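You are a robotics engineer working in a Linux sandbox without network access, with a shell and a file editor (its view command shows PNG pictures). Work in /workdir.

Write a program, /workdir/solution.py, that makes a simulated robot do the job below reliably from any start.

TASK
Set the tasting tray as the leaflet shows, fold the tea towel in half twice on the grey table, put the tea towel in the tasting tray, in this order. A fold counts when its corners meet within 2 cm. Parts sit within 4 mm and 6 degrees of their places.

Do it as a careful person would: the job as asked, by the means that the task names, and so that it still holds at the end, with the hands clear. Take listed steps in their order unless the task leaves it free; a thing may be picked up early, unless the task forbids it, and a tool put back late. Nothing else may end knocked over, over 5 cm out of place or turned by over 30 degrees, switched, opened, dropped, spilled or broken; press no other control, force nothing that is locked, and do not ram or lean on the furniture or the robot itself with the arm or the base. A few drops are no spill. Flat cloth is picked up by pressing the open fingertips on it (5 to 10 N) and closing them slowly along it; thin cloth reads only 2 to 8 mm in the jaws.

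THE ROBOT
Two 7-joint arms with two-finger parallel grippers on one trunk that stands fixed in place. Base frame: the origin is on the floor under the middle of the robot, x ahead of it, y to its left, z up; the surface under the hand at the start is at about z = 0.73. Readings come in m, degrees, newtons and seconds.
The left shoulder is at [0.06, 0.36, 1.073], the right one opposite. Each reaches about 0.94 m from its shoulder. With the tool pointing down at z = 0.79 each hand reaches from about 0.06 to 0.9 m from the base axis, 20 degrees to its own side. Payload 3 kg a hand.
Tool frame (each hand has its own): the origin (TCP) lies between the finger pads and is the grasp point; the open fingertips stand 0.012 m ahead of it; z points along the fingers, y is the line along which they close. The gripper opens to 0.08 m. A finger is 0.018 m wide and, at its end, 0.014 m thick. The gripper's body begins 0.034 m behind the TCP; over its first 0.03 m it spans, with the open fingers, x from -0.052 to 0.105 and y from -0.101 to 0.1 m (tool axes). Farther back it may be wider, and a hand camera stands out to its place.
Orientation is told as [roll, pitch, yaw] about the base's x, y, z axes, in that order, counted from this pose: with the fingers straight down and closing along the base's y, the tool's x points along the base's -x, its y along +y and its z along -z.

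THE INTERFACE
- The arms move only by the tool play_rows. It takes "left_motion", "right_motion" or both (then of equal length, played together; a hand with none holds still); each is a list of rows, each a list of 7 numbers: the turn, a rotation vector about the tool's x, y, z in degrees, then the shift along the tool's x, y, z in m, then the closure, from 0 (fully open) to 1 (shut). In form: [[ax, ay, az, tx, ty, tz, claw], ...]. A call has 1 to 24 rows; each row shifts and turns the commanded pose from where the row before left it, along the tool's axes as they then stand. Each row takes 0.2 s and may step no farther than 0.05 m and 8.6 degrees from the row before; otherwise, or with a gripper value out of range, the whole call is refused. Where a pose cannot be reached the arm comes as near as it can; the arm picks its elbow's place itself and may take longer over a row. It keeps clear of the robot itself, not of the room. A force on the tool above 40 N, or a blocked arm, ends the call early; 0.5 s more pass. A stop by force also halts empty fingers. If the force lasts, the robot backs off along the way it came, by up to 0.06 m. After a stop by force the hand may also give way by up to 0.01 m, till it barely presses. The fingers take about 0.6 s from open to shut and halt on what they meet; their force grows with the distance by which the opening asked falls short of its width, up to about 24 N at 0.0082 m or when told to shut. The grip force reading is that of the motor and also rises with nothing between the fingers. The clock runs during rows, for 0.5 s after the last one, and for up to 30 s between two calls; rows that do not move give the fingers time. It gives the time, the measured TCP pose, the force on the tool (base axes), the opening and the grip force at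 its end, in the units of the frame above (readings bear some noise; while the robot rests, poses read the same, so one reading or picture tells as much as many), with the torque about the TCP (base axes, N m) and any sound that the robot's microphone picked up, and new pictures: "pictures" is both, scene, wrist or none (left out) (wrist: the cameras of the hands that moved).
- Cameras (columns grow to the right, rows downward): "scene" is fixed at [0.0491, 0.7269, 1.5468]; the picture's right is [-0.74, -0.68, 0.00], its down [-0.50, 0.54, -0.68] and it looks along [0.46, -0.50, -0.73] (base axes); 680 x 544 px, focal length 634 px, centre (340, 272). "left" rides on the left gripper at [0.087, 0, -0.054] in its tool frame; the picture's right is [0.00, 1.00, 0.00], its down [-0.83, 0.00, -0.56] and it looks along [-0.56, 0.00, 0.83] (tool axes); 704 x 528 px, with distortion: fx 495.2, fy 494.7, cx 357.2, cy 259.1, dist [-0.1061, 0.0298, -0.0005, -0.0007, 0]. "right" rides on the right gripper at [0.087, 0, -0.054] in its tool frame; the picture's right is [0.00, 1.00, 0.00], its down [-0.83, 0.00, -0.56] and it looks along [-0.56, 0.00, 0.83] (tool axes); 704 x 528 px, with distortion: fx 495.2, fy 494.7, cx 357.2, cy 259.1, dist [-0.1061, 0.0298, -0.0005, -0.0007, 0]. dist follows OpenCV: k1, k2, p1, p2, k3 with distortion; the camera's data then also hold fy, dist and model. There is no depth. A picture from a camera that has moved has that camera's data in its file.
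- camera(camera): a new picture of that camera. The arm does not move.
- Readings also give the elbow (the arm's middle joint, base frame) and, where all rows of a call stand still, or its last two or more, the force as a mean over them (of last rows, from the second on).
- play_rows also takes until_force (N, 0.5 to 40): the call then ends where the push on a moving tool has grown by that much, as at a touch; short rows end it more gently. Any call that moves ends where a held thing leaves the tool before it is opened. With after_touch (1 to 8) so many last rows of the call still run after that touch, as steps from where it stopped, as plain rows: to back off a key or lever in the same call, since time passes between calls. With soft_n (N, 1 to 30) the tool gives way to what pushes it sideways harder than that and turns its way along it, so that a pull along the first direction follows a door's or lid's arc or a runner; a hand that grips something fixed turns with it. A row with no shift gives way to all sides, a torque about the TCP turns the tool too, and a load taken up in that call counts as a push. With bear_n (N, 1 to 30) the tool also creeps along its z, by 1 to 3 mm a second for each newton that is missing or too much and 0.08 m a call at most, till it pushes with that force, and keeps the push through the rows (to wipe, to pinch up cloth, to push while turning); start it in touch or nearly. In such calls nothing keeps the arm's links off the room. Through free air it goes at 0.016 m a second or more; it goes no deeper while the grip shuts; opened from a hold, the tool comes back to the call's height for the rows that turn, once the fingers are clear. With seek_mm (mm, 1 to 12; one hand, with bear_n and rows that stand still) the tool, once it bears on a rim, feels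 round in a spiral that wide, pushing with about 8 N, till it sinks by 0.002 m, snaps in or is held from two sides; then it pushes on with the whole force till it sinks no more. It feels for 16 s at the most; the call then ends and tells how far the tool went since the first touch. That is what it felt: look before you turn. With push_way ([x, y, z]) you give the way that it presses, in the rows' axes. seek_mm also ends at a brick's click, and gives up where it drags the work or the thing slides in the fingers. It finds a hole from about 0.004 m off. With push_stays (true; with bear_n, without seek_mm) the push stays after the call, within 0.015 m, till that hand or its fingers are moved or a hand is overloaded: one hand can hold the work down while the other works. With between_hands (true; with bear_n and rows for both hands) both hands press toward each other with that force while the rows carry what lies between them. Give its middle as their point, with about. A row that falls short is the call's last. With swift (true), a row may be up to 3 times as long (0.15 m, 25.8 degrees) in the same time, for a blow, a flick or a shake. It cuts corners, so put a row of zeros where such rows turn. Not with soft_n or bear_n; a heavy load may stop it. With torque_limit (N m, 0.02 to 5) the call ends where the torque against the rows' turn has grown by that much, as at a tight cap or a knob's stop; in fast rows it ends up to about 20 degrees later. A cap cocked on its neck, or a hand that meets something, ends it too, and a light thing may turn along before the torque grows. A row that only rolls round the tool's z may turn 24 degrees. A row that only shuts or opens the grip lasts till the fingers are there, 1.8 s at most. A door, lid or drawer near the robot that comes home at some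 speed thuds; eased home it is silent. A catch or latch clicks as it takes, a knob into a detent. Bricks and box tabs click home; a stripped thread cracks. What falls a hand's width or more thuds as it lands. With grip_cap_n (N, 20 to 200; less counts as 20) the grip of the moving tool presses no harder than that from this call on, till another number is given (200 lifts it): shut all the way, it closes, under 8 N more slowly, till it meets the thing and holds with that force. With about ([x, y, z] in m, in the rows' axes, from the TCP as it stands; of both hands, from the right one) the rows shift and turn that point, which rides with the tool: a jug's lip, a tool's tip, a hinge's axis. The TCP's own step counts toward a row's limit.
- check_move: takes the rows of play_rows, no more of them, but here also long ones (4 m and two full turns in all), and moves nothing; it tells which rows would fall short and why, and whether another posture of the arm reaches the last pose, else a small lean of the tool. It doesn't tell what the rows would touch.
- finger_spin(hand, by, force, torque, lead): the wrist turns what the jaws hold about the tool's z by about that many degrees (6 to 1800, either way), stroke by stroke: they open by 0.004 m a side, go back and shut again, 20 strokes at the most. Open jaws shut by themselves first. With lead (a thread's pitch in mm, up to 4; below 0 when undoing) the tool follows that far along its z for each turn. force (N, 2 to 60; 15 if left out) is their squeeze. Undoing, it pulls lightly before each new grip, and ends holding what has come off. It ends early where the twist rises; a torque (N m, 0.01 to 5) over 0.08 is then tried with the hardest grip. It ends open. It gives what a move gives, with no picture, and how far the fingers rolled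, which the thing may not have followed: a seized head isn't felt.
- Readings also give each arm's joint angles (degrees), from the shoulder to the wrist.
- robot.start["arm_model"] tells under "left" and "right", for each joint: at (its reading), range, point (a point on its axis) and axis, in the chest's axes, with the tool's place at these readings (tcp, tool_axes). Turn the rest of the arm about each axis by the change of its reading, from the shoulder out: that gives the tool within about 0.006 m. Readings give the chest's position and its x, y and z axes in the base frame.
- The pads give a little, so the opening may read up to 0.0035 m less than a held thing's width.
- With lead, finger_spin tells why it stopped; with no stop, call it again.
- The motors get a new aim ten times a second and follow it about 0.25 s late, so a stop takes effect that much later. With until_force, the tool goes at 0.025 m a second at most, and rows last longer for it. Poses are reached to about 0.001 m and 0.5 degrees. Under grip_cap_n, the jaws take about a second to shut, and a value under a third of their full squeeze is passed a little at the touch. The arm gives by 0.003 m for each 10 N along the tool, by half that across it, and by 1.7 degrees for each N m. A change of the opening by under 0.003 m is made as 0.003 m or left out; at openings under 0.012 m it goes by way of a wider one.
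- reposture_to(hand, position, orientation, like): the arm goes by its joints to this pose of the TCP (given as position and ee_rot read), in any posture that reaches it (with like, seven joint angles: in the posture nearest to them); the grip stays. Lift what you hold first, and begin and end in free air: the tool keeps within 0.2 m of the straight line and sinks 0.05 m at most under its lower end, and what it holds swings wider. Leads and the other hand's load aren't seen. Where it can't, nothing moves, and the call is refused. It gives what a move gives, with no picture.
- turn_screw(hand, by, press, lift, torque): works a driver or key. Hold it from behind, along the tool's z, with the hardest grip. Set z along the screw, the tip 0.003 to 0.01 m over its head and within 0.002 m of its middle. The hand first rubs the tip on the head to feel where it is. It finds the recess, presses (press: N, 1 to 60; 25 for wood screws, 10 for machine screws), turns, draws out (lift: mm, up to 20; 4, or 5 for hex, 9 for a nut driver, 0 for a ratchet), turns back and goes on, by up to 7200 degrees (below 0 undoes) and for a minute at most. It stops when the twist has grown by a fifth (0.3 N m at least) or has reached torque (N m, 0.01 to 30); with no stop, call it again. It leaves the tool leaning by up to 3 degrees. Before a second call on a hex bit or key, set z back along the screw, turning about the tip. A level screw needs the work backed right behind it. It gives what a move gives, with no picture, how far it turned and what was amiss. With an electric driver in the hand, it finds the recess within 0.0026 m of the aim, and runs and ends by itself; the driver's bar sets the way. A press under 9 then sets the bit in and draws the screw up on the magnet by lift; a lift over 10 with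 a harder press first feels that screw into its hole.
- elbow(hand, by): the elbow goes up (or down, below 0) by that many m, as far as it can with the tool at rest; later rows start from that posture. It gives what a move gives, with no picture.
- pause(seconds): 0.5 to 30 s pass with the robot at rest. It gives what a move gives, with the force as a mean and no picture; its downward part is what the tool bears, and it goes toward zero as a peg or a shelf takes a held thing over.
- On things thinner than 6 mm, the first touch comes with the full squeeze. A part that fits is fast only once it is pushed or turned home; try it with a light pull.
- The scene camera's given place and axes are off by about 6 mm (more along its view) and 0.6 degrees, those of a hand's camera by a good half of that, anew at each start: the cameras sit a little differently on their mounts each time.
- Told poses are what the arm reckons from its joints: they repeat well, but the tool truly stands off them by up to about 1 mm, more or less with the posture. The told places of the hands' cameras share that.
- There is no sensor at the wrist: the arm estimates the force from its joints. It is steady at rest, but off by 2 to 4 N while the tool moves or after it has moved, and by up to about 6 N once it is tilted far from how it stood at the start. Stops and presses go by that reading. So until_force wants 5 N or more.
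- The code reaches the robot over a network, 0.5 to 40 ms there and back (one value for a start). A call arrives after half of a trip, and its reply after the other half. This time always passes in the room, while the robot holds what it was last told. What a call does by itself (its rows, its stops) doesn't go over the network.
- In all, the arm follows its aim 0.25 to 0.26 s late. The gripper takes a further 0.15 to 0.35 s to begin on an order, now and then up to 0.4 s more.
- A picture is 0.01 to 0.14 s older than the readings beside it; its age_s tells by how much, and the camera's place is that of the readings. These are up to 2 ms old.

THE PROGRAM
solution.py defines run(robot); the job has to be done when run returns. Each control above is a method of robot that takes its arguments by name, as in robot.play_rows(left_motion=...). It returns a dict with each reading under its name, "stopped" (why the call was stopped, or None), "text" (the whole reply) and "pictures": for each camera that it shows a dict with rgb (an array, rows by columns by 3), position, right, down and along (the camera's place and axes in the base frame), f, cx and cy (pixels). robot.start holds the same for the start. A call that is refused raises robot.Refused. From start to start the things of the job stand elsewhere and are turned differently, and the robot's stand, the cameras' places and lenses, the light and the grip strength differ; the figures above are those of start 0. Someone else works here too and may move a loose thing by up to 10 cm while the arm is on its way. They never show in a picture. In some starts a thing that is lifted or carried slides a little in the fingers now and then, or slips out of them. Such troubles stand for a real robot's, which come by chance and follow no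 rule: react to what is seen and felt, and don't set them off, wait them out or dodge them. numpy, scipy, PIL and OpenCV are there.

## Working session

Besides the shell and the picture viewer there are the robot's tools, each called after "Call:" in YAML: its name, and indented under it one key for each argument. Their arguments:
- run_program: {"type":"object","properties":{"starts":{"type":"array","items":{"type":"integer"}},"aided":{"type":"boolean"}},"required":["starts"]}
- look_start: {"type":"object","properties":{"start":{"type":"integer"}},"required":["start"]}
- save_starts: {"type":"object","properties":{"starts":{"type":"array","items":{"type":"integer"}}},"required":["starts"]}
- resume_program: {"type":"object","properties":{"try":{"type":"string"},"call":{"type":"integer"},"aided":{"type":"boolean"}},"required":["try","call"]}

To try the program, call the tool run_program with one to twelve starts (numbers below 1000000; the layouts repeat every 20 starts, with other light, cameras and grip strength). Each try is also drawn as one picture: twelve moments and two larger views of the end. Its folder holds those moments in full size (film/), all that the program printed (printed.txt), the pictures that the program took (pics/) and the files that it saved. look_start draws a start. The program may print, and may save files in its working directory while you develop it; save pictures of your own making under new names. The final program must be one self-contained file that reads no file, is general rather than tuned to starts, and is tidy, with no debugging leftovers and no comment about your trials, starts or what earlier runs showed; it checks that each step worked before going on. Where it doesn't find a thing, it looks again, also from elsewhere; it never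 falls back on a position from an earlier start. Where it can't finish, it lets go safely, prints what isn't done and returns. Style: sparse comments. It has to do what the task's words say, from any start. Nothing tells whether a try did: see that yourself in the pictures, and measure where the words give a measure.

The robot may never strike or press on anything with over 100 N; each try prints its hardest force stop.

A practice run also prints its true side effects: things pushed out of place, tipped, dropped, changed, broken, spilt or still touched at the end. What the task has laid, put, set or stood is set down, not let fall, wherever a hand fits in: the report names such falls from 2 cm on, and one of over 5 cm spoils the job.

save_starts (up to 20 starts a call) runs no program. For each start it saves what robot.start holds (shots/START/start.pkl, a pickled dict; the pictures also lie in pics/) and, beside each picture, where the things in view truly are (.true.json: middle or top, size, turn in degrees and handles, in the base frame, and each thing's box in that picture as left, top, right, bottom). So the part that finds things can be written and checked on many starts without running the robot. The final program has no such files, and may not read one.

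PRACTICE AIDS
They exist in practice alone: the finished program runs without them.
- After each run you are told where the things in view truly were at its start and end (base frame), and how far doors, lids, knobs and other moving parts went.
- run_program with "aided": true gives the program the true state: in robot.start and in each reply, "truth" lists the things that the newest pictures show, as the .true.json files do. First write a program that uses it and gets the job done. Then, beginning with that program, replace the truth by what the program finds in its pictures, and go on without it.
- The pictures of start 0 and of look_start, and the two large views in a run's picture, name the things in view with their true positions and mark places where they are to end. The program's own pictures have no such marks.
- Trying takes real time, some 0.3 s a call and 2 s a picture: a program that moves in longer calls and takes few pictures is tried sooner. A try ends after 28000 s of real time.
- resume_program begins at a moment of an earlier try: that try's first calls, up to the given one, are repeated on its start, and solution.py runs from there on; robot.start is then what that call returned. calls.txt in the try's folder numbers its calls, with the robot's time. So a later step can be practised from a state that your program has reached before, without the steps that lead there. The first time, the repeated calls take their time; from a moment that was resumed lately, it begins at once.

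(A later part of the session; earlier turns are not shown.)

View /workdir/view/a.png

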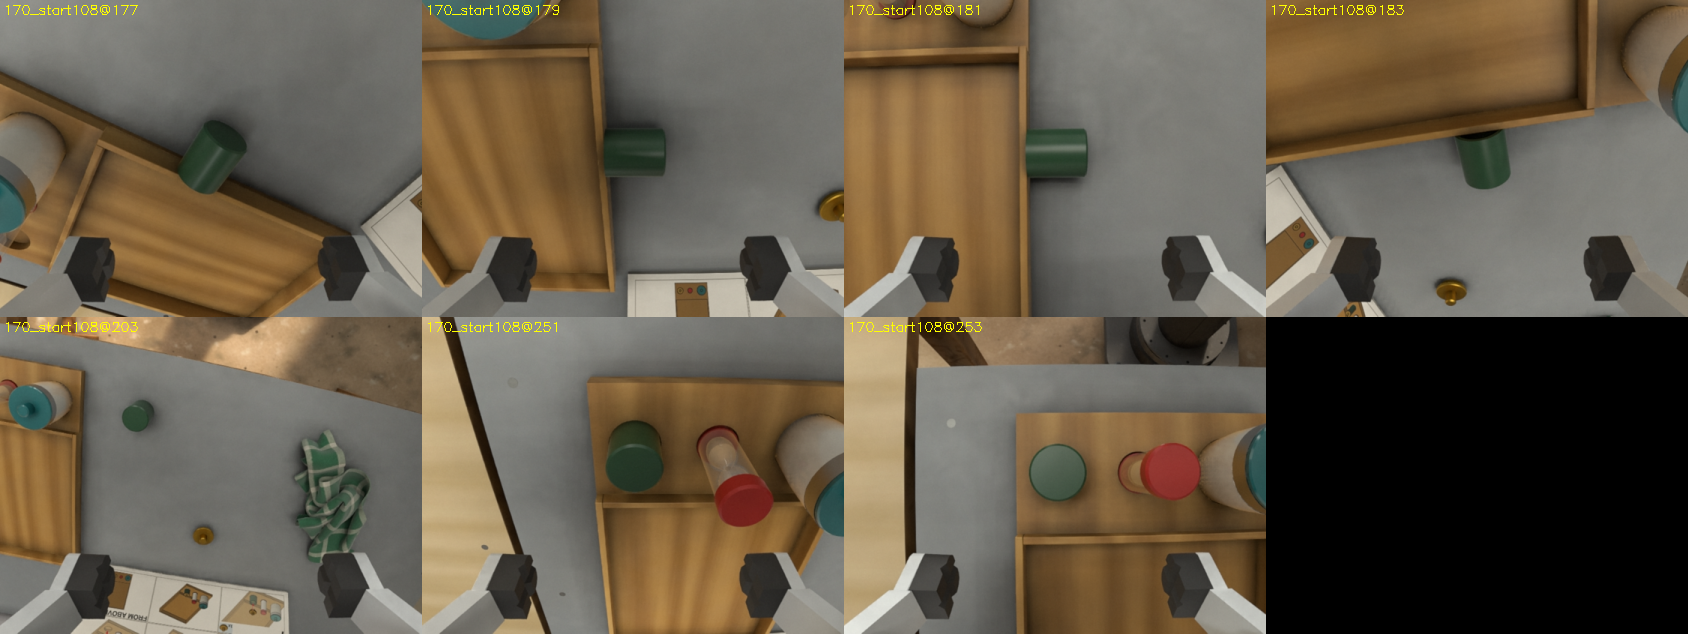

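```bash
cd /workdir && sed -n 60,110p runs/170_start108/log.txt | cut -c1-220; sed -n 1,75p src/20_parts.py; grep -l "tipped" runs/*/log.txt | wc -l; grep -H "tipped" runs/*/log.txt | cut -c1-260 | tail -40
```

```text
 244  191 #161 tray 0.9 Tray(row=array([ 0.46023439, -0.31270538]), yaw=0.5)
 304  205 #175   guesses [(0.64, array([ 594., -184.,  749.]), 89), (0.64, array([ 594., -184.,  749.]), 89), (0.64, array([ 594., -184.,  749.]), 89), (0.61, array([ 593., -184.,  752.]), 90), (0.4, array([630., 275., 7
 325  231 #183   tipped 0.69 [ 593. -186.  750.] 91 91 None
 327  231 #183   stand up 1.63 right 56 0.83 -269 -20 [ 0.45848909 -0.112713    0.73      ]
 334  244 #190   grip 0.0379 [19.5  3.  34. ]
 340  252 #194    hold 0.91 0.94 0.2
 346  260 #201   parts {'caddy lid': (0.95, [0.666, 0.025])}
 350  262 #203   parts {'caddy': (0.81, [0.461, -0.115]), 'caddy lid': (0.96, [0.668, 0.024])}
 350  262 #203  plan caddy 0.74 18 30 -50
 357  272 #213   grip 0.0379 [-10.9   0.6  38. ]
 362  277 #216    hold 0.96 0.97 -0.1
 362  277 #216   sight [-0.4 -0.4]
 364  278 #218    hold 0.88 0.95 -0.7
 366  280 #220   probe [0. 0.] -0.2 [-1.4  0.2 12.8]
 368  280 #222    hold 0.87 0.96 -0.7
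 369  282 #224   probe [1.6 0. ] -0.1 [-4.5  1.8 14.5]
 371  283 #226    hold 0.87 0.96 -0.7
 373  286 #229   probe [0.8 1.4] -0.3 [-2.2  2.9 12.9]
 375  286 #231    hold 0.81 0.96 -0.7
 377  290 #235   probe [-0.8  1.4] -0.9 [-2.7  0.3 16.8]
 379  290 #237    hold 0.97 0.97 -0.7
 381  294 #241   probe [-1.6  0. ] -0.6 [-2.8  0.5 12.6]
 383  294 #243    hold 0.82 0.96 -1.3
 384  296 #245   probe [-0.8 -1.4] 3.3 [-2.1 -0.1  2.3]
 386  298 #246   home 1.5 [-1.  -0.9  1.7]
 386  298 #247    hold 0.85 0.96 -1.3
 391  304 #253   inspect caddy (array([ 0.7, -0.2, -0.8]), [0.71, 0.52]) None
 394  307 #255   parts {'caddy lid': (0.95, [0.666, 0.024])}
 395  307 #255  plan caddy lid 0.48 0 0 70
 401  317 #263   grip 0.013 [-0.5  0.6 22.7]
 407  322 #266    hold -0.17 0.88 5.0
 407  322 #266   sight [ 0.6 -1.3]
 409  324 #268    hold 0.86 0.86 5.3
 411  326 #270   probe [0. 0.] -0.1 [-5.2  0.3 15.1]
 413  326 #272    hold 0.87 0.87 5.0
 416  330 #276   probe [1.6 0. ] -0.3 [-2.6  1.4 14. ]
 417  330 #278    hold 0.89 0.89 5.0
 419  332 #280   probe [0.8 1.4] -0.3 [-3.2 -3.1 14.8]
 420  333 #282    hold 0.87 0.87 5.0
 422  335 #284   probe [-0.8  1.4] -0.4 [-4.4 -1.  14. ]
 423  335 #286    hold 0.86 0.86 5.0
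 426  339 #290   probe [-1.6  0. ] -0.2 [-4.4 -1.1 14.8]
 428  339 #292    hold 0.89 0.89 5.0
 430  343 #296   probe [-0.8 -1.4] -0.6 [-2.2  2.4 14.2]
 432  343 #298    hold 0.88 0.88 5.0
 434  345 #300   probe [ 0.8 -1.4] -0.2 [-4.   0.2  9.5]
 435  346 #302    hold 0.89 0.89 5.0
 437  348 #305   probe [2.6 1.5] -0.3 [-3.5 -0.4 14.1]
 439  349 #307    hold 0.89 0.89 5.0
 442  352 #311   probe [0. 3.] -0.2 [-1.9  0.4 13.2]
 443  353 #313    hold 0.86 0.86 5.0
# ---------------------------------------------------------------- the parts and the tray

DECK, FLOOR, WALL = 0.016, 0.006, 0.028
# Pockets, from the cup's to the caddy's: (place along their row, radius).
POCKETS = ((0.066, 0.0272), (-0.008, 0.0165), (-0.072, 0.020))


def is_red(r, b):
    return ramp(r, 0.4, 0.7) * ramp(b, -0.7, -0.45)


def is_teal(r, b):
    return ramp(-r, 0.15, 0.35) * ramp(b, -0.22, -0.1)


def is_brass(r, b):
    return ramp(-b, 0.65, 0.95) * ramp(r, 0.0, 0.12)


def is_green(r, b):
    """The caddy's wall or the yellower leaves in it."""
    return np.maximum(ramp(-r, 0.03, 0.15) * ramp(-b, 0.12, 0.25), ramp(-r, 0.0, 0.07) * ramp(-b, 0.3, 0.42))


def is_grey(r, b):
    return ramp(np.hypot(r, b), 0.3, 0.18)


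@dataclass(frozen=True)
class Part:
    """A round part. Heights count from its foot; a circle is (height, radius)."""
    name: str
    colour: object
    height: float
    radius: float
    face: tuple      # circles seen whole from above
    sides: tuple     # circles of which only the near arc shows
    grip: float      # width where it is gripped
    tips: float      # how low the fingertips may reach
    pocket: int
    under: object    # the part that it rests on, if any
    seat: float      # its foot over the table when in place
    entry: float     # its foot over the table when it meets the rim


CUP = Part("cup", is_grey, 0.066, 0.0296, ((0.066, 0.0296), (0.066, 0.0261)), ((0.001, 0.0258),),
           0.058, 0.041, 0, None, FLOOR, DECK)
BASKET = Part("basket", is_grey, 0.055, 0.0296, ((0.055, 0.0296), (0.055, 0.026)), ((0.0405, 0.0296), (0.001, 0.0208)),
              0.058, 0.0422, 0, CUP, 0.030, 0.072)
CUP_LID = Part("cup lid", is_teal, 0.026, 0.0295, ((0.0095, 0.0294), (0.026, 0.0078)), (),
               0.015, 0.012, 0, BASKET, 0.078, 0.085)
TIMER = Part("sand timer", is_red, 0.084, 0.016, ((0.082, 0.0158),), ((0.072, 0.0157), (0.001, 0.0155)),
             0.031, 0.064, 1, None, FLOOR, DECK)
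CADDY = Part("caddy", is_green, 0.046, 0.0195, ((0.046, 0.0195), (0.046, 0.0168)), ((0.0005, 0.019),),
             0.0386, 0.026, 2, None, FLOOR, DECK)
CADDY_LID = Part("caddy lid", is_brass, 0.024, 0.0196, ((0.008, 0.0196), (0.024, 0.0058)), (),
                 0.013, 0.011, 2, CADDY, 0.045, 0.052)
LEAFLET_ORDER = (CUP, BASKET, CUP_LID, TIMER, CADDY, CADDY_LID)


@dataclass
class Tray:
    row: np.ndarray   # middle of the row of pockets
    yaw: float

    def spot(self, ahead, left):
        return self.row + ahead * way(self.yaw) + left * way(self.yaw + 90)

    def pocket(self, k):
        return self.spot(0, POCKETS[k][0])

    def local(self, points):
        return (np.asarray(points)[..., :2] - self.row) @ np.array([way(self.yaw), way(self.yaw + 90)]).T

    def gap(self, points):
19
runs/169_start64/log.txt:1988 1856 #968   tipped 0.76 [396. -95. 752.] 1 -163 {'name': 'leaf caddy', 'centre': [0.394, -0.096, 0.753], 'size': [0.039, 0.039, 0.046], 'yaw': 142.0, 'tilt': 0, 'foot_top_z': [0.73, 0.776]}
runs/169_start64/log.txt:2050 1916 #998   tipped 0.75 [396. -95. 753.] 1 159 {'name': 'leaf caddy', 'centre': [0.394, -0.096, 0.753], 'size': [0.039, 0.039, 0.046], 'yaw': 142.0, 'tilt': 0, 'foot_top_z': [0.73, 0.776]}
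runs/169_start71/log.txt: 162  104 #56   tipped 0.77 [333. -92. 763.] 0 -13 {'name': 'tasting cup', 'centre': [0.332, -0.092, 0.763], 'size': [0.059, 0.058, 0.066], 'yaw': -150.0, 'tilt': 0, 'foot_top_z': [0.73, 0.796]}
runs/169_start76/log.txt: 266  209 #145   tipped 0.67 [ 720. -210.  745.] 91 -99 {'name': 'sand timer', 'centre': [0.718, -0.209, 0.746], 'size': [0.032, 0.032, 0.084], 'yaw': -9.0, 'tilt': 90, 'foot_top_z': [0.724, 0.768]}
runs/169_start89/log.txt: 200  137 #79   tipped 0.66 [ 431. -128.  759.] 1 112 {'name': 'infuser basket', 'centre': [0.43, -0.128, 0.757], 'size': [0.059, 0.058, 0.055], 'yaw': -10.0, 'tilt': 0, 'foot_top_z': [0.73, 0.785]}
runs/170_start102/log.txt: 273  193 #140   tipped 0.23 [ 332. -469.  775.] 73 -96 None
runs/170_start102/log.txt: 369  272 #179   tipped 0.23 [ 339. -469.  758.] 76 -94 None
runs/170_start102/log.txt: 454  350 #218   tipped 0.24 [ 340. -465.  757.] 70 -96 None
runs/170_start102/log.txt: 540  431 #257   tipped 0.23 [ 332. -457.  773.] 76 -93 None
runs/170_start102/log.txt: 622  512 #296   tipped 0.23 [ 341. -462.  755.] 74 -95 None
runs/170_start102/log.txt: 701  585 #335   tipped 0.23 [ 340. -469.  758.] 68 -97 None
runs/170_start102/log.txt: 778  660 #374   tipped 0.22 [ 338. -464.  763.] 68 -97 None
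runs/170_start102/log.txt: 857  737 #413   tipped 0.24 [ 331. -456.  775.] 75 -93 None
runs/170_start102/log.txt: 931  813 #452   tipped 0.22 [ 339. -470.  758.] 68 -97 None
runs/170_start102/log.txt:1005  884 #491   tipped 0.22 [ 335. -468.  768.] 69 -97 None
runs/170_start102/log.txt:1246 1114 #612   tipped 0.22 [ 336. -462.  766.] 74 -95 None
runs/170_start102/log.txt:1326 1191 #651   tipped 0.22 [ 333. -484.  775.] 110 84 None
runs/170_start102/log.txt:1402 1267 #690   tipped 0.23 [ 338. -461.  762.] 72 -97 None
runs/170_start102/log.txt:1542 1408 #760   tipped 0.22 [ 329. -457.  767.] 76 -93 None
runs/170_start102/log.txt:1619 1484 #799   tipped 0.23 [ 331. -459.  780.] 72 -94 None
runs/170_start102/log.txt:1814 1674 #900   tipped 0.22 [ 330. -482.  777.] 71 -96 None
runs/170_start102/log.txt:1892 1749 #939   tipped 0.22 [ 330. -461.  765.] 76 -93 None
runs/170_start102/log.txt:2072 1921 #1029   tipped 0.23 [ 333. -489.  774.] 33 126 None
runs/170_start102/log.txt:2151 2000 #1068   tipped 0.23 [ 340. -467.  758.] 72 -97 None
runs/170_start102/log.txt:2237 2083 #1107   tipped 0.24 [ 342. -464.  750.] 99 88 None
runs/170_start102/log.txt:2314 2161 #1146   tipped 0.22 [ 337. -463.  763.] 69 -99 None
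runs/170_start102/log.txt:2395 2240 #1185   tipped 0.23 [ 340. -468.  756.] 76 -93 None
runs/170_start102/log.txt:2466 2314 #1224   tipped 0.23 [ 339. -465.  758.] 69 -97 None
runs/170_start102/log.txt:2538 2390 #1263   tipped 0.24 [ 333. -487.  775.] 20 166 None
runs/170_start102/log.txt:2610 2465 #1302   tipped 0.22 [ 336. -462.  766.] 70 -96 None
runs/170_start102/log.txt:2682 2538 #1341   tipped 0.23 [ 333. -488.  774.] 20 166 None
runs/170_start103/log.txt: 324  238 #184   tipped 0.78 [544. -72. 753.] 1 136 None
runs/170_start104/log.txt: 179  108 #54   tipped 0.75 [667. -97. 763.] 0 -166 None
runs/170_start104/log.txt: 280  175 #87   tipped 0.75 [667. -97. 764.] 0 176 None
runs/170_start104/log.txt: 353  241 #120   tipped 0.76 [667. -97. 764.] 1 -77 None
runs/170_start104/log.txt: 420  306 #153   tipped 0.75 [667. -98. 764.] 1 63 None
runs/170_start104/log.txt: 498  375 #186   tipped 0.76 [667. -98. 764.] 0 117 None
runs/170_start105/log.txt: 187  109 #56   tipped 0.79 [ 588. -160.  764.] 1 -80 None
runs/170_start105/log.txt: 301  185 #97   tipped 0.79 [ 593. -159.  764.] 1 -52 None
runs/170_start108/log.txt: 325  231 #183   tipped 0.69 [ 593. -186.  750.] 91 91 None
```

```bash
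cd /workdir && cat dev/ed.py | head -30; cat dev/pics.py; cat /tmp/v.py | head -30; grep -H "tipped" runs/*/log.txt | grep -v start102 | awk '{ if ($0 ~ /\] (8|9)[0-9] /) print }' | cut -c1-230; echo; grep -h "inspect" runs/16[5-9]*/log.txt runs/170*/log.txt | python3 -c "
import sys,re,collections,numpy as np
d=collections.defaultdict(list)
for l in sys.stdin:
    m=re.search(r'inspect (.*?) \(array\(\[(.*?)\]\), \[(.*?)\]',l)
    if m: d[m[1]].append([float(x) for x in m[2].split(',')]+[float(x) for x in m[3].split(',')])
for k,v in d.items():
    v=np.array(v); print(k,len(v),np.sort(v[:,2])[[0,1,len(v)//2,-4,-3,-2,-1]], np.sort(v[:,3])[:4], np.sort(v[:,4])[:4])
"; grep -h " home " runs/16[5-9]*/log.txt runs/170*/log.txt | awk '{print $5}' | sort -n | tail -12 | tr '\n' ' '
```

```text
def sub(f,a,b):
    s=open(f).read(); assert s.count(a)>=1,(f,a); open(f,'w').write(s.replace(a,b,1))
def cut(f,a,b,new):
    s=open(f).read(); i=s.index(a); j=len(s) if b is None else s.index(b,i); open(f,'w').write(s[:i]+new+s[j:])
H='/workdir/src/00_head.py'; V='/workdir/src/10_view.py'; T='/workdir/src/40_tray.py'; A='/workdir/src/30_arms.py'; P='/workdir/src/20_parts.py'
C='/workdir/src/50_cloth.py'; W='/workdir/src/60_towel.py'
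import sys; sys.path.insert(0,'/workdir/dev')
from load import *
# pics.py scale cols run@n,n,... (scene pictures are cropped round the table)
scale,cols=float(sys.argv[1]),int(sys.argv[2]); out=[];names=[]
for a in sys.argv[3:]:
    run,ks=a.split('@'); d=f'/workdir/runs/{run}'
    fs=[f for f in sorted(os.listdir(d+'/pics'),key=lambda f:int(f.split('_')[0])) if f.endswith('.png') and not f.startswith('000')]
    ns=[int(l.split()[0][1:]) for l in open(d+'/trace.txt') if ' camera {' in l]
    F=dict(zip(ns,fs[-len(ns):]))
    for k in ks.split(','):
        f=F[int(k)]; im=cv2.imread(d+'/pics/'+f)
        if 'scene' in f: im=cv2.resize(im[60:420,100:580],(704,528),interpolation=cv2.INTER_CUBIC)
        out.append(im); names.append(f'{run}@{k}')
mont(out,'/workdir/view/a.png',cols,scale,names)
import sys; sys.path.insert(0,'/workdir/dev')
from load import *
import pickle
def cloth(run,n,reach=.3):
    S=load(run)[0]; v=S[n].view()
    row,yaw,edge,leaf,mount,_=pickle.load(open(f'/workdir/runs/{run}/state.pkl','rb'))
    D=[json.loads(l) for l in open(f'/workdir/runs/{run}/data.txt')]
    d=[d for d in D if d['n']==n and d['tag']=='look'][0]
    xy=np.mean(d['corners'],0); g=Grid.around(xy,reach,.001); c=Cloth(v,g,Tray(row,yaw))
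    return v,g,c
def draw(run,n,reach=.3,z=1):
    v,g,c=cloth(run,n,reach)
    im=np.ascontiguousarray(v.chart(g,.003)[0][...,::-1].clip(0,255).astype(np.uint8))
    im=cv2.resize(im,None,fx=z,fy=z,interpolation=cv2.INTER_CUBIC)
    cv2.polylines(im,[((g.index(c.outline)[:,::-1]+.5)*z).astype(np.int32)],True,(0,0,255),1)
    k=c.corners()
    for p in k: cv2.circle(im,tuple(((g.index(p)[::-1]+.5)*z).astype(int).tolist()),3,(255,0,0),-1)
    print(run,n,sides(k)*1e3,c.raggedness(k)*1e3)
    return im[::-1,::-1].copy()
if __name__=='__main__':
    reach,z,cols=float(sys.argv[1]),int(sys.argv[2]),int(sys.argv[3]); out=[];names=[]
    for a in sys.argv[4:]:
        run,ks=a.split('@')
        for k in ks.split(','): out.append(draw(run,int(k),reach,z)); names.append(run+'@'+k)
    mont(out,'/workdir/view/a.png',cols,1,names)
runs/148_start41/log.txt: 270  310 #130   tipped 0.61 [ 423. -178.  745.] 89 127 {'name': 'sand timer', 'centre': [0.424, -0.178, 0.746], 'size': [0.032, 0.032, 0.084], 'yaw': -143.0, 'tilt': 90, 'foot_top_z': [0.725, 0.767]}
runs/150_start17/log.txt: 157  255 #37   tipped 0.76 [ 750. -215.  749.] 88 101 {'name': 'leaf caddy', 'centre': [0.749, -0.216, 0.75], 'size': [0.039, 0.039, 0.046], 'yaw': 10.0, 'tilt': 90, 'foot_top_z': [0.725, 0.774]}
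runs/152_start17/log.txt:  62  257 #37   tipped 0.76 [ 750. -216.  750.] 89 100 {'name': 'leaf caddy', 'centre': [0.749, -0.216, 0.75], 'size': [0.039, 0.039, 0.046], 'yaw': 10.0, 'tilt': 90, 'foot_top_z': [0.725, 0.774]}
runs/153_start50/log.txt: 316  271 #200   tipped 0.68 [687. -97. 746.] 90 67 {'name': 'sand timer', 'centre': [0.686, -0.094, 0.746], 'size': [0.032, 0.032, 0.084], 'yaw': -23.0, 'tilt': 90, 'foot_top_z': [0.724, 0.768]}
runs/153_start50/log.txt: 382  340 #231   tipped 0.69 [686. -97. 746.] 89 67 {'name': 'sand timer', 'centre': [0.686, -0.094, 0.746], 'size': [0.032, 0.032, 0.084], 'yaw': -23.0, 'tilt': 90, 'foot_top_z': [0.724, 0.768]}
runs/169_start61/log.txt: 308  244 #196   tipped 0.73 [ 537. -270.  751.] 91 -22 {'name': 'leaf caddy', 'centre': [0.536, -0.269, 0.75], 'size': [0.039, 0.039, 0.046], 'yaw': 68.0, 'tilt': 90, 'foot_top_z': [0.724, 0.775]}
runs/169_start61/log.txt: 383  313 #227   tipped 0.74 [ 537. -270.  751.] 91 -21 {'name': 'leaf caddy', 'centre': [0.536, -0.269, 0.75], 'size': [0.039, 0.039, 0.046], 'yaw': 68.0, 'tilt': 90, 'foot_top_z': [0.724, 0.775]}
runs/169_start61/log.txt: 452  379 #258   tipped 0.74 [ 537. -270.  751.] 92 -21 {'name': 'leaf caddy', 'centre': [0.536, -0.269, 0.75], 'size': [0.039, 0.039, 0.046], 'yaw': 68.0, 'tilt': 90, 'foot_top_z': [0.724, 0.775]}
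runs/169_start61/log.txt: 519  448 #289   tipped 0.72 [ 537. -270.  752.] 92 -21 {'name': 'leaf caddy', 'centre': [0.536, -0.269, 0.75], 'size': [0.039, 0.039, 0.046], 'yaw': 68.0, 'tilt': 90, 'foot_top_z': [0.724, 0.775]}
runs/169_start61/log.txt: 584  513 #320   tipped 0.73 [ 537. -269.  751.] 92 -21 {'name': 'leaf caddy', 'centre': [0.536, -0.269, 0.75], 'size': [0.039, 0.039, 0.046], 'yaw': 68.0, 'tilt': 90, 'foot_top_z': [0.724, 0.775]}
runs/169_start61/log.txt: 647  576 #351   tipped 0.74 [ 537. -269.  751.] 92 -21 {'name': 'leaf caddy', 'centre': [0.536, -0.269, 0.75], 'size': [0.039, 0.039, 0.046], 'yaw': 68.0, 'tilt': 90, 'foot_top_z': [0.724, 0.775]}
runs/169_start61/log.txt: 716  644 #382   tipped 0.73 [ 537. -269.  752.] 91 -21 {'name': 'leaf caddy', 'centre': [0.536, -0.269, 0.75], 'size': [0.039, 0.039, 0.046], 'yaw': 68.0, 'tilt': 90, 'foot_top_z': [0.724, 0.775]}
runs/169_start61/log.txt: 802  713 #413   tipped 0.75 [ 537. -270.  751.] 91 -21 {'name': 'leaf caddy', 'centre': [0.536, -0.269, 0.75], 'size': [0.039, 0.039, 0.046], 'yaw': 68.0, 'tilt': 90, 'foot_top_z': [0.724, 0.775]}
runs/169_start61/log.txt: 870  778 #444   tipped 0.73 [ 537. -269.  751.] 92 -22 {'name': 'leaf caddy', 'centre': [0.536, -0.269, 0.75], 'size': [0.039, 0.039, 0.046], 'yaw': 68.0, 'tilt': 90, 'foot_top_z': [0.724, 0.775]}
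runs/169_start61/log.txt: 959  864 #489   tipped 0.72 [ 537. -270.  751.] 91 -21 {'name': 'leaf caddy', 'centre': [0.536, -0.269, 0.75], 'size': [0.039, 0.039, 0.046], 'yaw': 68.0, 'tilt': 90, 'foot_top_z': [0.724, 0.775]}
runs/169_start61/log.txt:1025  929 #520   tipped 0.74 [ 536. -270.  751.] 91 -21 {'name': 'leaf caddy', 'centre': [0.536, -0.269, 0.75], 'size': [0.039, 0.039, 0.046], 'yaw': 68.0, 'tilt': 90, 'foot_top_z': [0.724, 0.775]}
runs/169_start61/log.txt:1105  997 #551   tipped 0.74 [ 536. -270.  751.] 91 -21 {'name': 'leaf caddy', 'centre': [0.536, -0.269, 0.75], 'size': [0.039, 0.039, 0.046], 'yaw': 68.0, 'tilt': 90, 'foot_top_z': [0.724, 0.775]}
runs/169_start61/log.txt:1173 1064 #582   tipped 0.74 [ 537. -270.  751.] 91 -21 {'name': 'leaf caddy', 'centre': [0.536, -0.269, 0.75], 'size': [0.039, 0.039, 0.046], 'yaw': 68.0, 'tilt': 90, 'foot_top_z': [0.724, 0.775]}
runs/169_start61/log.txt:1242 1132 #613   tipped 0.72 [ 537. -270.  750.] 92 -21 {'name': 'leaf caddy', 'centre': [0.536, -0.269, 0.75], 'size': [0.039, 0.039, 0.046], 'yaw': 68.0, 'tilt': 90, 'foot_top_z': [0.724, 0.775]}
runs/169_start61/log.txt:1312 1202 #644   tipped 0.73 [ 537. -270.  751.] 91 -22 {'name': 'leaf caddy', 'centre': [0.536, -0.269, 0.75], 'size': [0.039, 0.039, 0.046], 'yaw': 68.0, 'tilt': 90, 'foot_top_z': [0.724, 0.775]}
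runs/169_start61/log.txt:1379 1269 #675   tipped 0.73 [ 537. -270.  752.] 91 -22 {'name': 'leaf caddy', 'centre': [0.536, -0.269, 0.75], 'size': [0.039, 0.039, 0.046], 'yaw': 68.0, 'tilt': 90, 'foot_top_z': [0.724, 0.775]}
runs/169_start61/log.txt:1436 1332 #706   tipped 0.74 [ 537. -270.  751.] 91 -21 {'name': 'leaf caddy', 'centre': [0.536, -0.269, 0.75], 'size': [0.039, 0.039, 0.046], 'yaw': 68.0, 'tilt': 90, 'foot_top_z': [0.724, 0.775]}
runs/169_start61/log.txt:1499 1400 #740   tipped 0.74 [ 536. -270.  751.] 91 -22 {'name': 'leaf caddy', 'centre': [0.536, -0.269, 0.75], 'size': [0.039, 0.039, 0.046], 'yaw': 68.0, 'tilt': 90, 'foot_top_z': [0.724, 0.775]}
runs/169_start61/log.txt:1582 1487 #785   tipped 0.72 [ 536. -270.  751.] 91 -21 {'name': 'leaf caddy', 'centre': [0.536, -0.269, 0.75], 'size': [0.039, 0.039, 0.046], 'yaw': 68.0, 'tilt': 90, 'foot_top_z': [0.724, 0.775]}
runs/169_start61/log.txt:1644 1551 #816   tipped 0.74 [ 537. -270.  752.] 91 -21 {'name': 'leaf caddy', 'centre': [0.536, -0.269, 0.75], 'size': [0.039, 0.039, 0.046], 'yaw': 68.0, 'tilt': 90, 'foot_top_z': [0.724, 0.775]}
runs/169_start61/log.txt:1705 1616 #847   tipped 0.73 [ 537. -270.  751.] 91 -22 {'name': 'leaf caddy', 'centre': [0.536, -0.269, 0.75], 'size': [0.039, 0.039, 0.046], 'yaw': 68.0, 'tilt': 90, 'foot_top_z': [0.724, 0.775]}
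runs/169_start61/log.txt:1781 1684 #878   tipped 0.74 [ 537. -270.  751.] 91 -21 {'name': 'leaf caddy', 'centre': [0.536, -0.269, 0.75], 'size': [0.039, 0.039, 0.046], 'yaw': 68.0, 'tilt': 90, 'foot_top_z': [0.724, 0.775]}
runs/169_start61/log.txt:1843 1748 #909   tipped 0.74 [ 536. -270.  751.] 92 -21 {'name': 'leaf caddy', 'centre': [0.536, -0.269, 0.75], 'size': [0.039, 0.039, 0.046], 'yaw': 68.0, 'tilt': 90, 'foot_top_z': [0.724, 0.775]}
runs/169_start61/log.txt:1906 1815 #940   tipped 0.74 [ 537. -270.  751.] 91 -21 {'name': 'leaf caddy', 'centre': [0.536, -0.269, 0.75], 'size': [0.039, 0.039, 0.046], 'yaw': 68.0, 'tilt': 90, 'foot_top_z': [0.724, 0.775]}
runs/169_start61/log.txt:1972 1881 #971   tipped 0.73 [ 537. -270.  751.] 91 -21 {'name': 'leaf caddy', 'centre': [0.536, -0.269, 0.75], 'size': [0.039, 0.039, 0.046], 'yaw': 68.0, 'tilt': 90, 'foot_top_z': [0.724, 0.775]}
runs/169_start61/log.txt:2041 1951 #1002   tipped 0.72 [ 536. -270.  751.] 91 -22 {'name': 'leaf caddy', 'centre': [0.536, -0.269, 0.75], 'size': [0.039, 0.039, 0.046], 'yaw': 68.0, 'tilt': 90, 'foot_top_z': [0.724, 0.775]}
runs/169_start61/log.txt:2113 2022 #1033   tipped 0.73 [ 537. -270.  751.] 92 -22 {'name': 'leaf caddy', 'centre': [0.536, -0.269, 0.75], 'size': [0.039, 0.039, 0.046], 'yaw': 68.0, 'tilt': 90, 'foot_top_z': [0.724, 0.775]}
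runs/169_start64/log.txt: 264  222 #165   tipped 0.44 [453. 219. 759.] 81 112 {'name': 'leaf caddy', 'centre': [0.394, -0.096, 0.753], 'size': [0.039, 0.039, 0.046], 'yaw': 142.0, 'tilt': 0, 'foot_top_z': [0.73, 0.776]}
runs/169_start64/log.txt: 376  325 #215   tipped 0.43 [468. 208. 752.] 80 108 {'name': 'leaf caddy', 'centre': [0.394, -0.096, 0.753], 'size': [0.039, 0.039, 0.046], 'yaw': 142.0, 'tilt': 0, 'foot_top_z': [0.73, 0.776]}
runs/169_start64/log.txt: 476  418 #258   tipped 0.37 [516. 208. 757.] 82 -92 {'name': 'leaf caddy', 'centre': [0.394, -0.096, 0.753], 'size': [0.039, 0.039, 0.046], 'yaw': 142.0, 'tilt': 0, 'foot_top_z': [0.73, 0.776]}
runs/169_start76/log.txt: 266  209 #145   tipped 0.67 [ 720. -210.  745.] 91 -99 {'name': 'sand timer', 'centre': [0.718, -0.209, 0.746], 'size': [0.032, 0.032, 0.084], 'yaw': -9.0, 'tilt': 90, 'foot_top_z': [0.724, 0.768]}
runs/170_start108/log.txt: 325  231 #183   tipped 0.69 [ 593. -186.  750.] 91 91 None

cup 24 [-1.2 -0.6  0.6  1.2  1.3  1.3  1.7] [0.53 0.88 0.91 0.94] [0.49 0.94 1.   1.  ]
basket 24 [-3.8 -1.7  0.5  1.2  1.4  1.4  1.4] [0.62 0.68 0.93 0.95] [0.65 0.68 0.97 0.99]
cup lid 24 [-1.4 -1.2 -0.4  0.3  0.7  0.9  1. ] [0.68 0.9  0.9  0.91] [0.82 0.86 0.87 0.9 ]
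sand timer 23 [-2.1 -1.6  0.5  1.1  1.4  1.6  2.4] [0.89 0.9  0.93 0.94] [0.69 0.97 0.99 1.  ]
caddy 22 [-2.7 -1.3  0.3  1.   1.2  1.9  5.9] [0.68 0.71 0.98 0.99] [0.52 0.85 1.   1.  ]
caddy lid 20 [0.1 0.1 1.8 2.1 2.3 2.6 3. ] [0.77 0.78 0.81 0.81] [0.6  0.62 0.62 0.66]
1.0 1.0 1.1 1.1 1.1 1.5 1.6 3.5 4.2 4.8 5.2 5.6 
```

```bash
cd /workdir && grep -n "caddy lid" runs/170_start109/log.txt | tail -4 | cut -c1-200; awk '/plan caddy lid/{f=1} f{print} /TRAYDONE/{exit}' runs/170_start109/log.txt | cut -c1-160; cat dev/r3.py | head -80
```

```text
57: 234  173 #149   parts {'caddy': (0.93, [0.501, -0.021]), 'caddy lid': (0.93, [0.555, 0.07])}
67: 267  204 #178   parts {'caddy lid': (0.93, [0.555, 0.07])}
68: 268  204 #178  plan caddy lid 0.85 18 0 -30
87: 311  244 #225   inspect caddy lid (array([-0.4,  0.6,  3. ]), [0.77, 0.8]) None
 268  204 #178  plan caddy lid 0.85 18 0 -30
 276  214 #188   grip 0.013 [-5.5 -1.  25.3]
 281  219 #191    hold 0.98 0.97 -0.1
 281  219 #191   sight [0.5 0.1]
 283  220 #193    hold 0.97 0.96 -0.1
 285  222 #195   probe [0. 0.] 2.0 [ 0.7 -1.2  5.7]
 286  223 #197    hold 0.78 0.78 -0.4
 288  225 #199   probe [1.6 0. ] 1.4 [-1.5  0.8  6. ]
 290  226 #201    hold 0.81 0.81 -0.4
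 294  229 #205   probe [0.8 1.4] 1.5 [-1.2 -2.   6.6]
 295  230 #207    hold 0.79 0.79 -0.4
 297  232 #209   probe [-0.8  1.4] 1.6 [-2.2 -0.9  6.6]
 299  232 #211    hold 0.78 0.78 -0.4
 300  234 #213   probe [-1.6  0. ] 1.7 [-1.9  0.1  6.6]
 302  235 #215    hold 0.67 0.67 -0.4
 303  237 #217   probe [-0.8 -1.4] 2.3 [-1.2  0.   3.2]
 305  238 #218   home 3.5 [-0.3 -1.5  3.2]
 306  238 #219    hold 0.41 0.57 -3.4
 306  238 #219    swung 0.85 -2.4 6.0
 311  244 #225   inspect caddy lid (array([-0.4,  0.6,  3. ]), [0.77, 0.8]) None
 313  245 #227 tray 0.88 Tray(row=array([ 0.35861043, -0.31470101]), yaw=0.0)
 313  245 #227 TRAYDONE
_run = run
_TF = TowelFolder
class TowelFolder(_TF):
    def __init__(self, bench):
        _pickle.dump((bench.tray.row, bench.tray.yaw, bench.near_edge, bench.leaflet, bench.arms.mount, _n[0]), open("state.pkl", "wb"))
        super().__init__(bench)
        rng = np.random.default_rng(int(abs(bench.tray.row[0]) * 1e7) % 100000); draw_variants(rng); note("LOOK variants", {k: V[k] for k in CHOICES})
        globals().update({k: V[k] for k in CHOICES}); self._t0 = _n[1]
    def step(self):
        if _n[1] - self._t0 > BUDGET + 100 * self.folds: raise KeyError("budget")
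        return super().step()
def run(robot):
    _run(Traced(robot))
```

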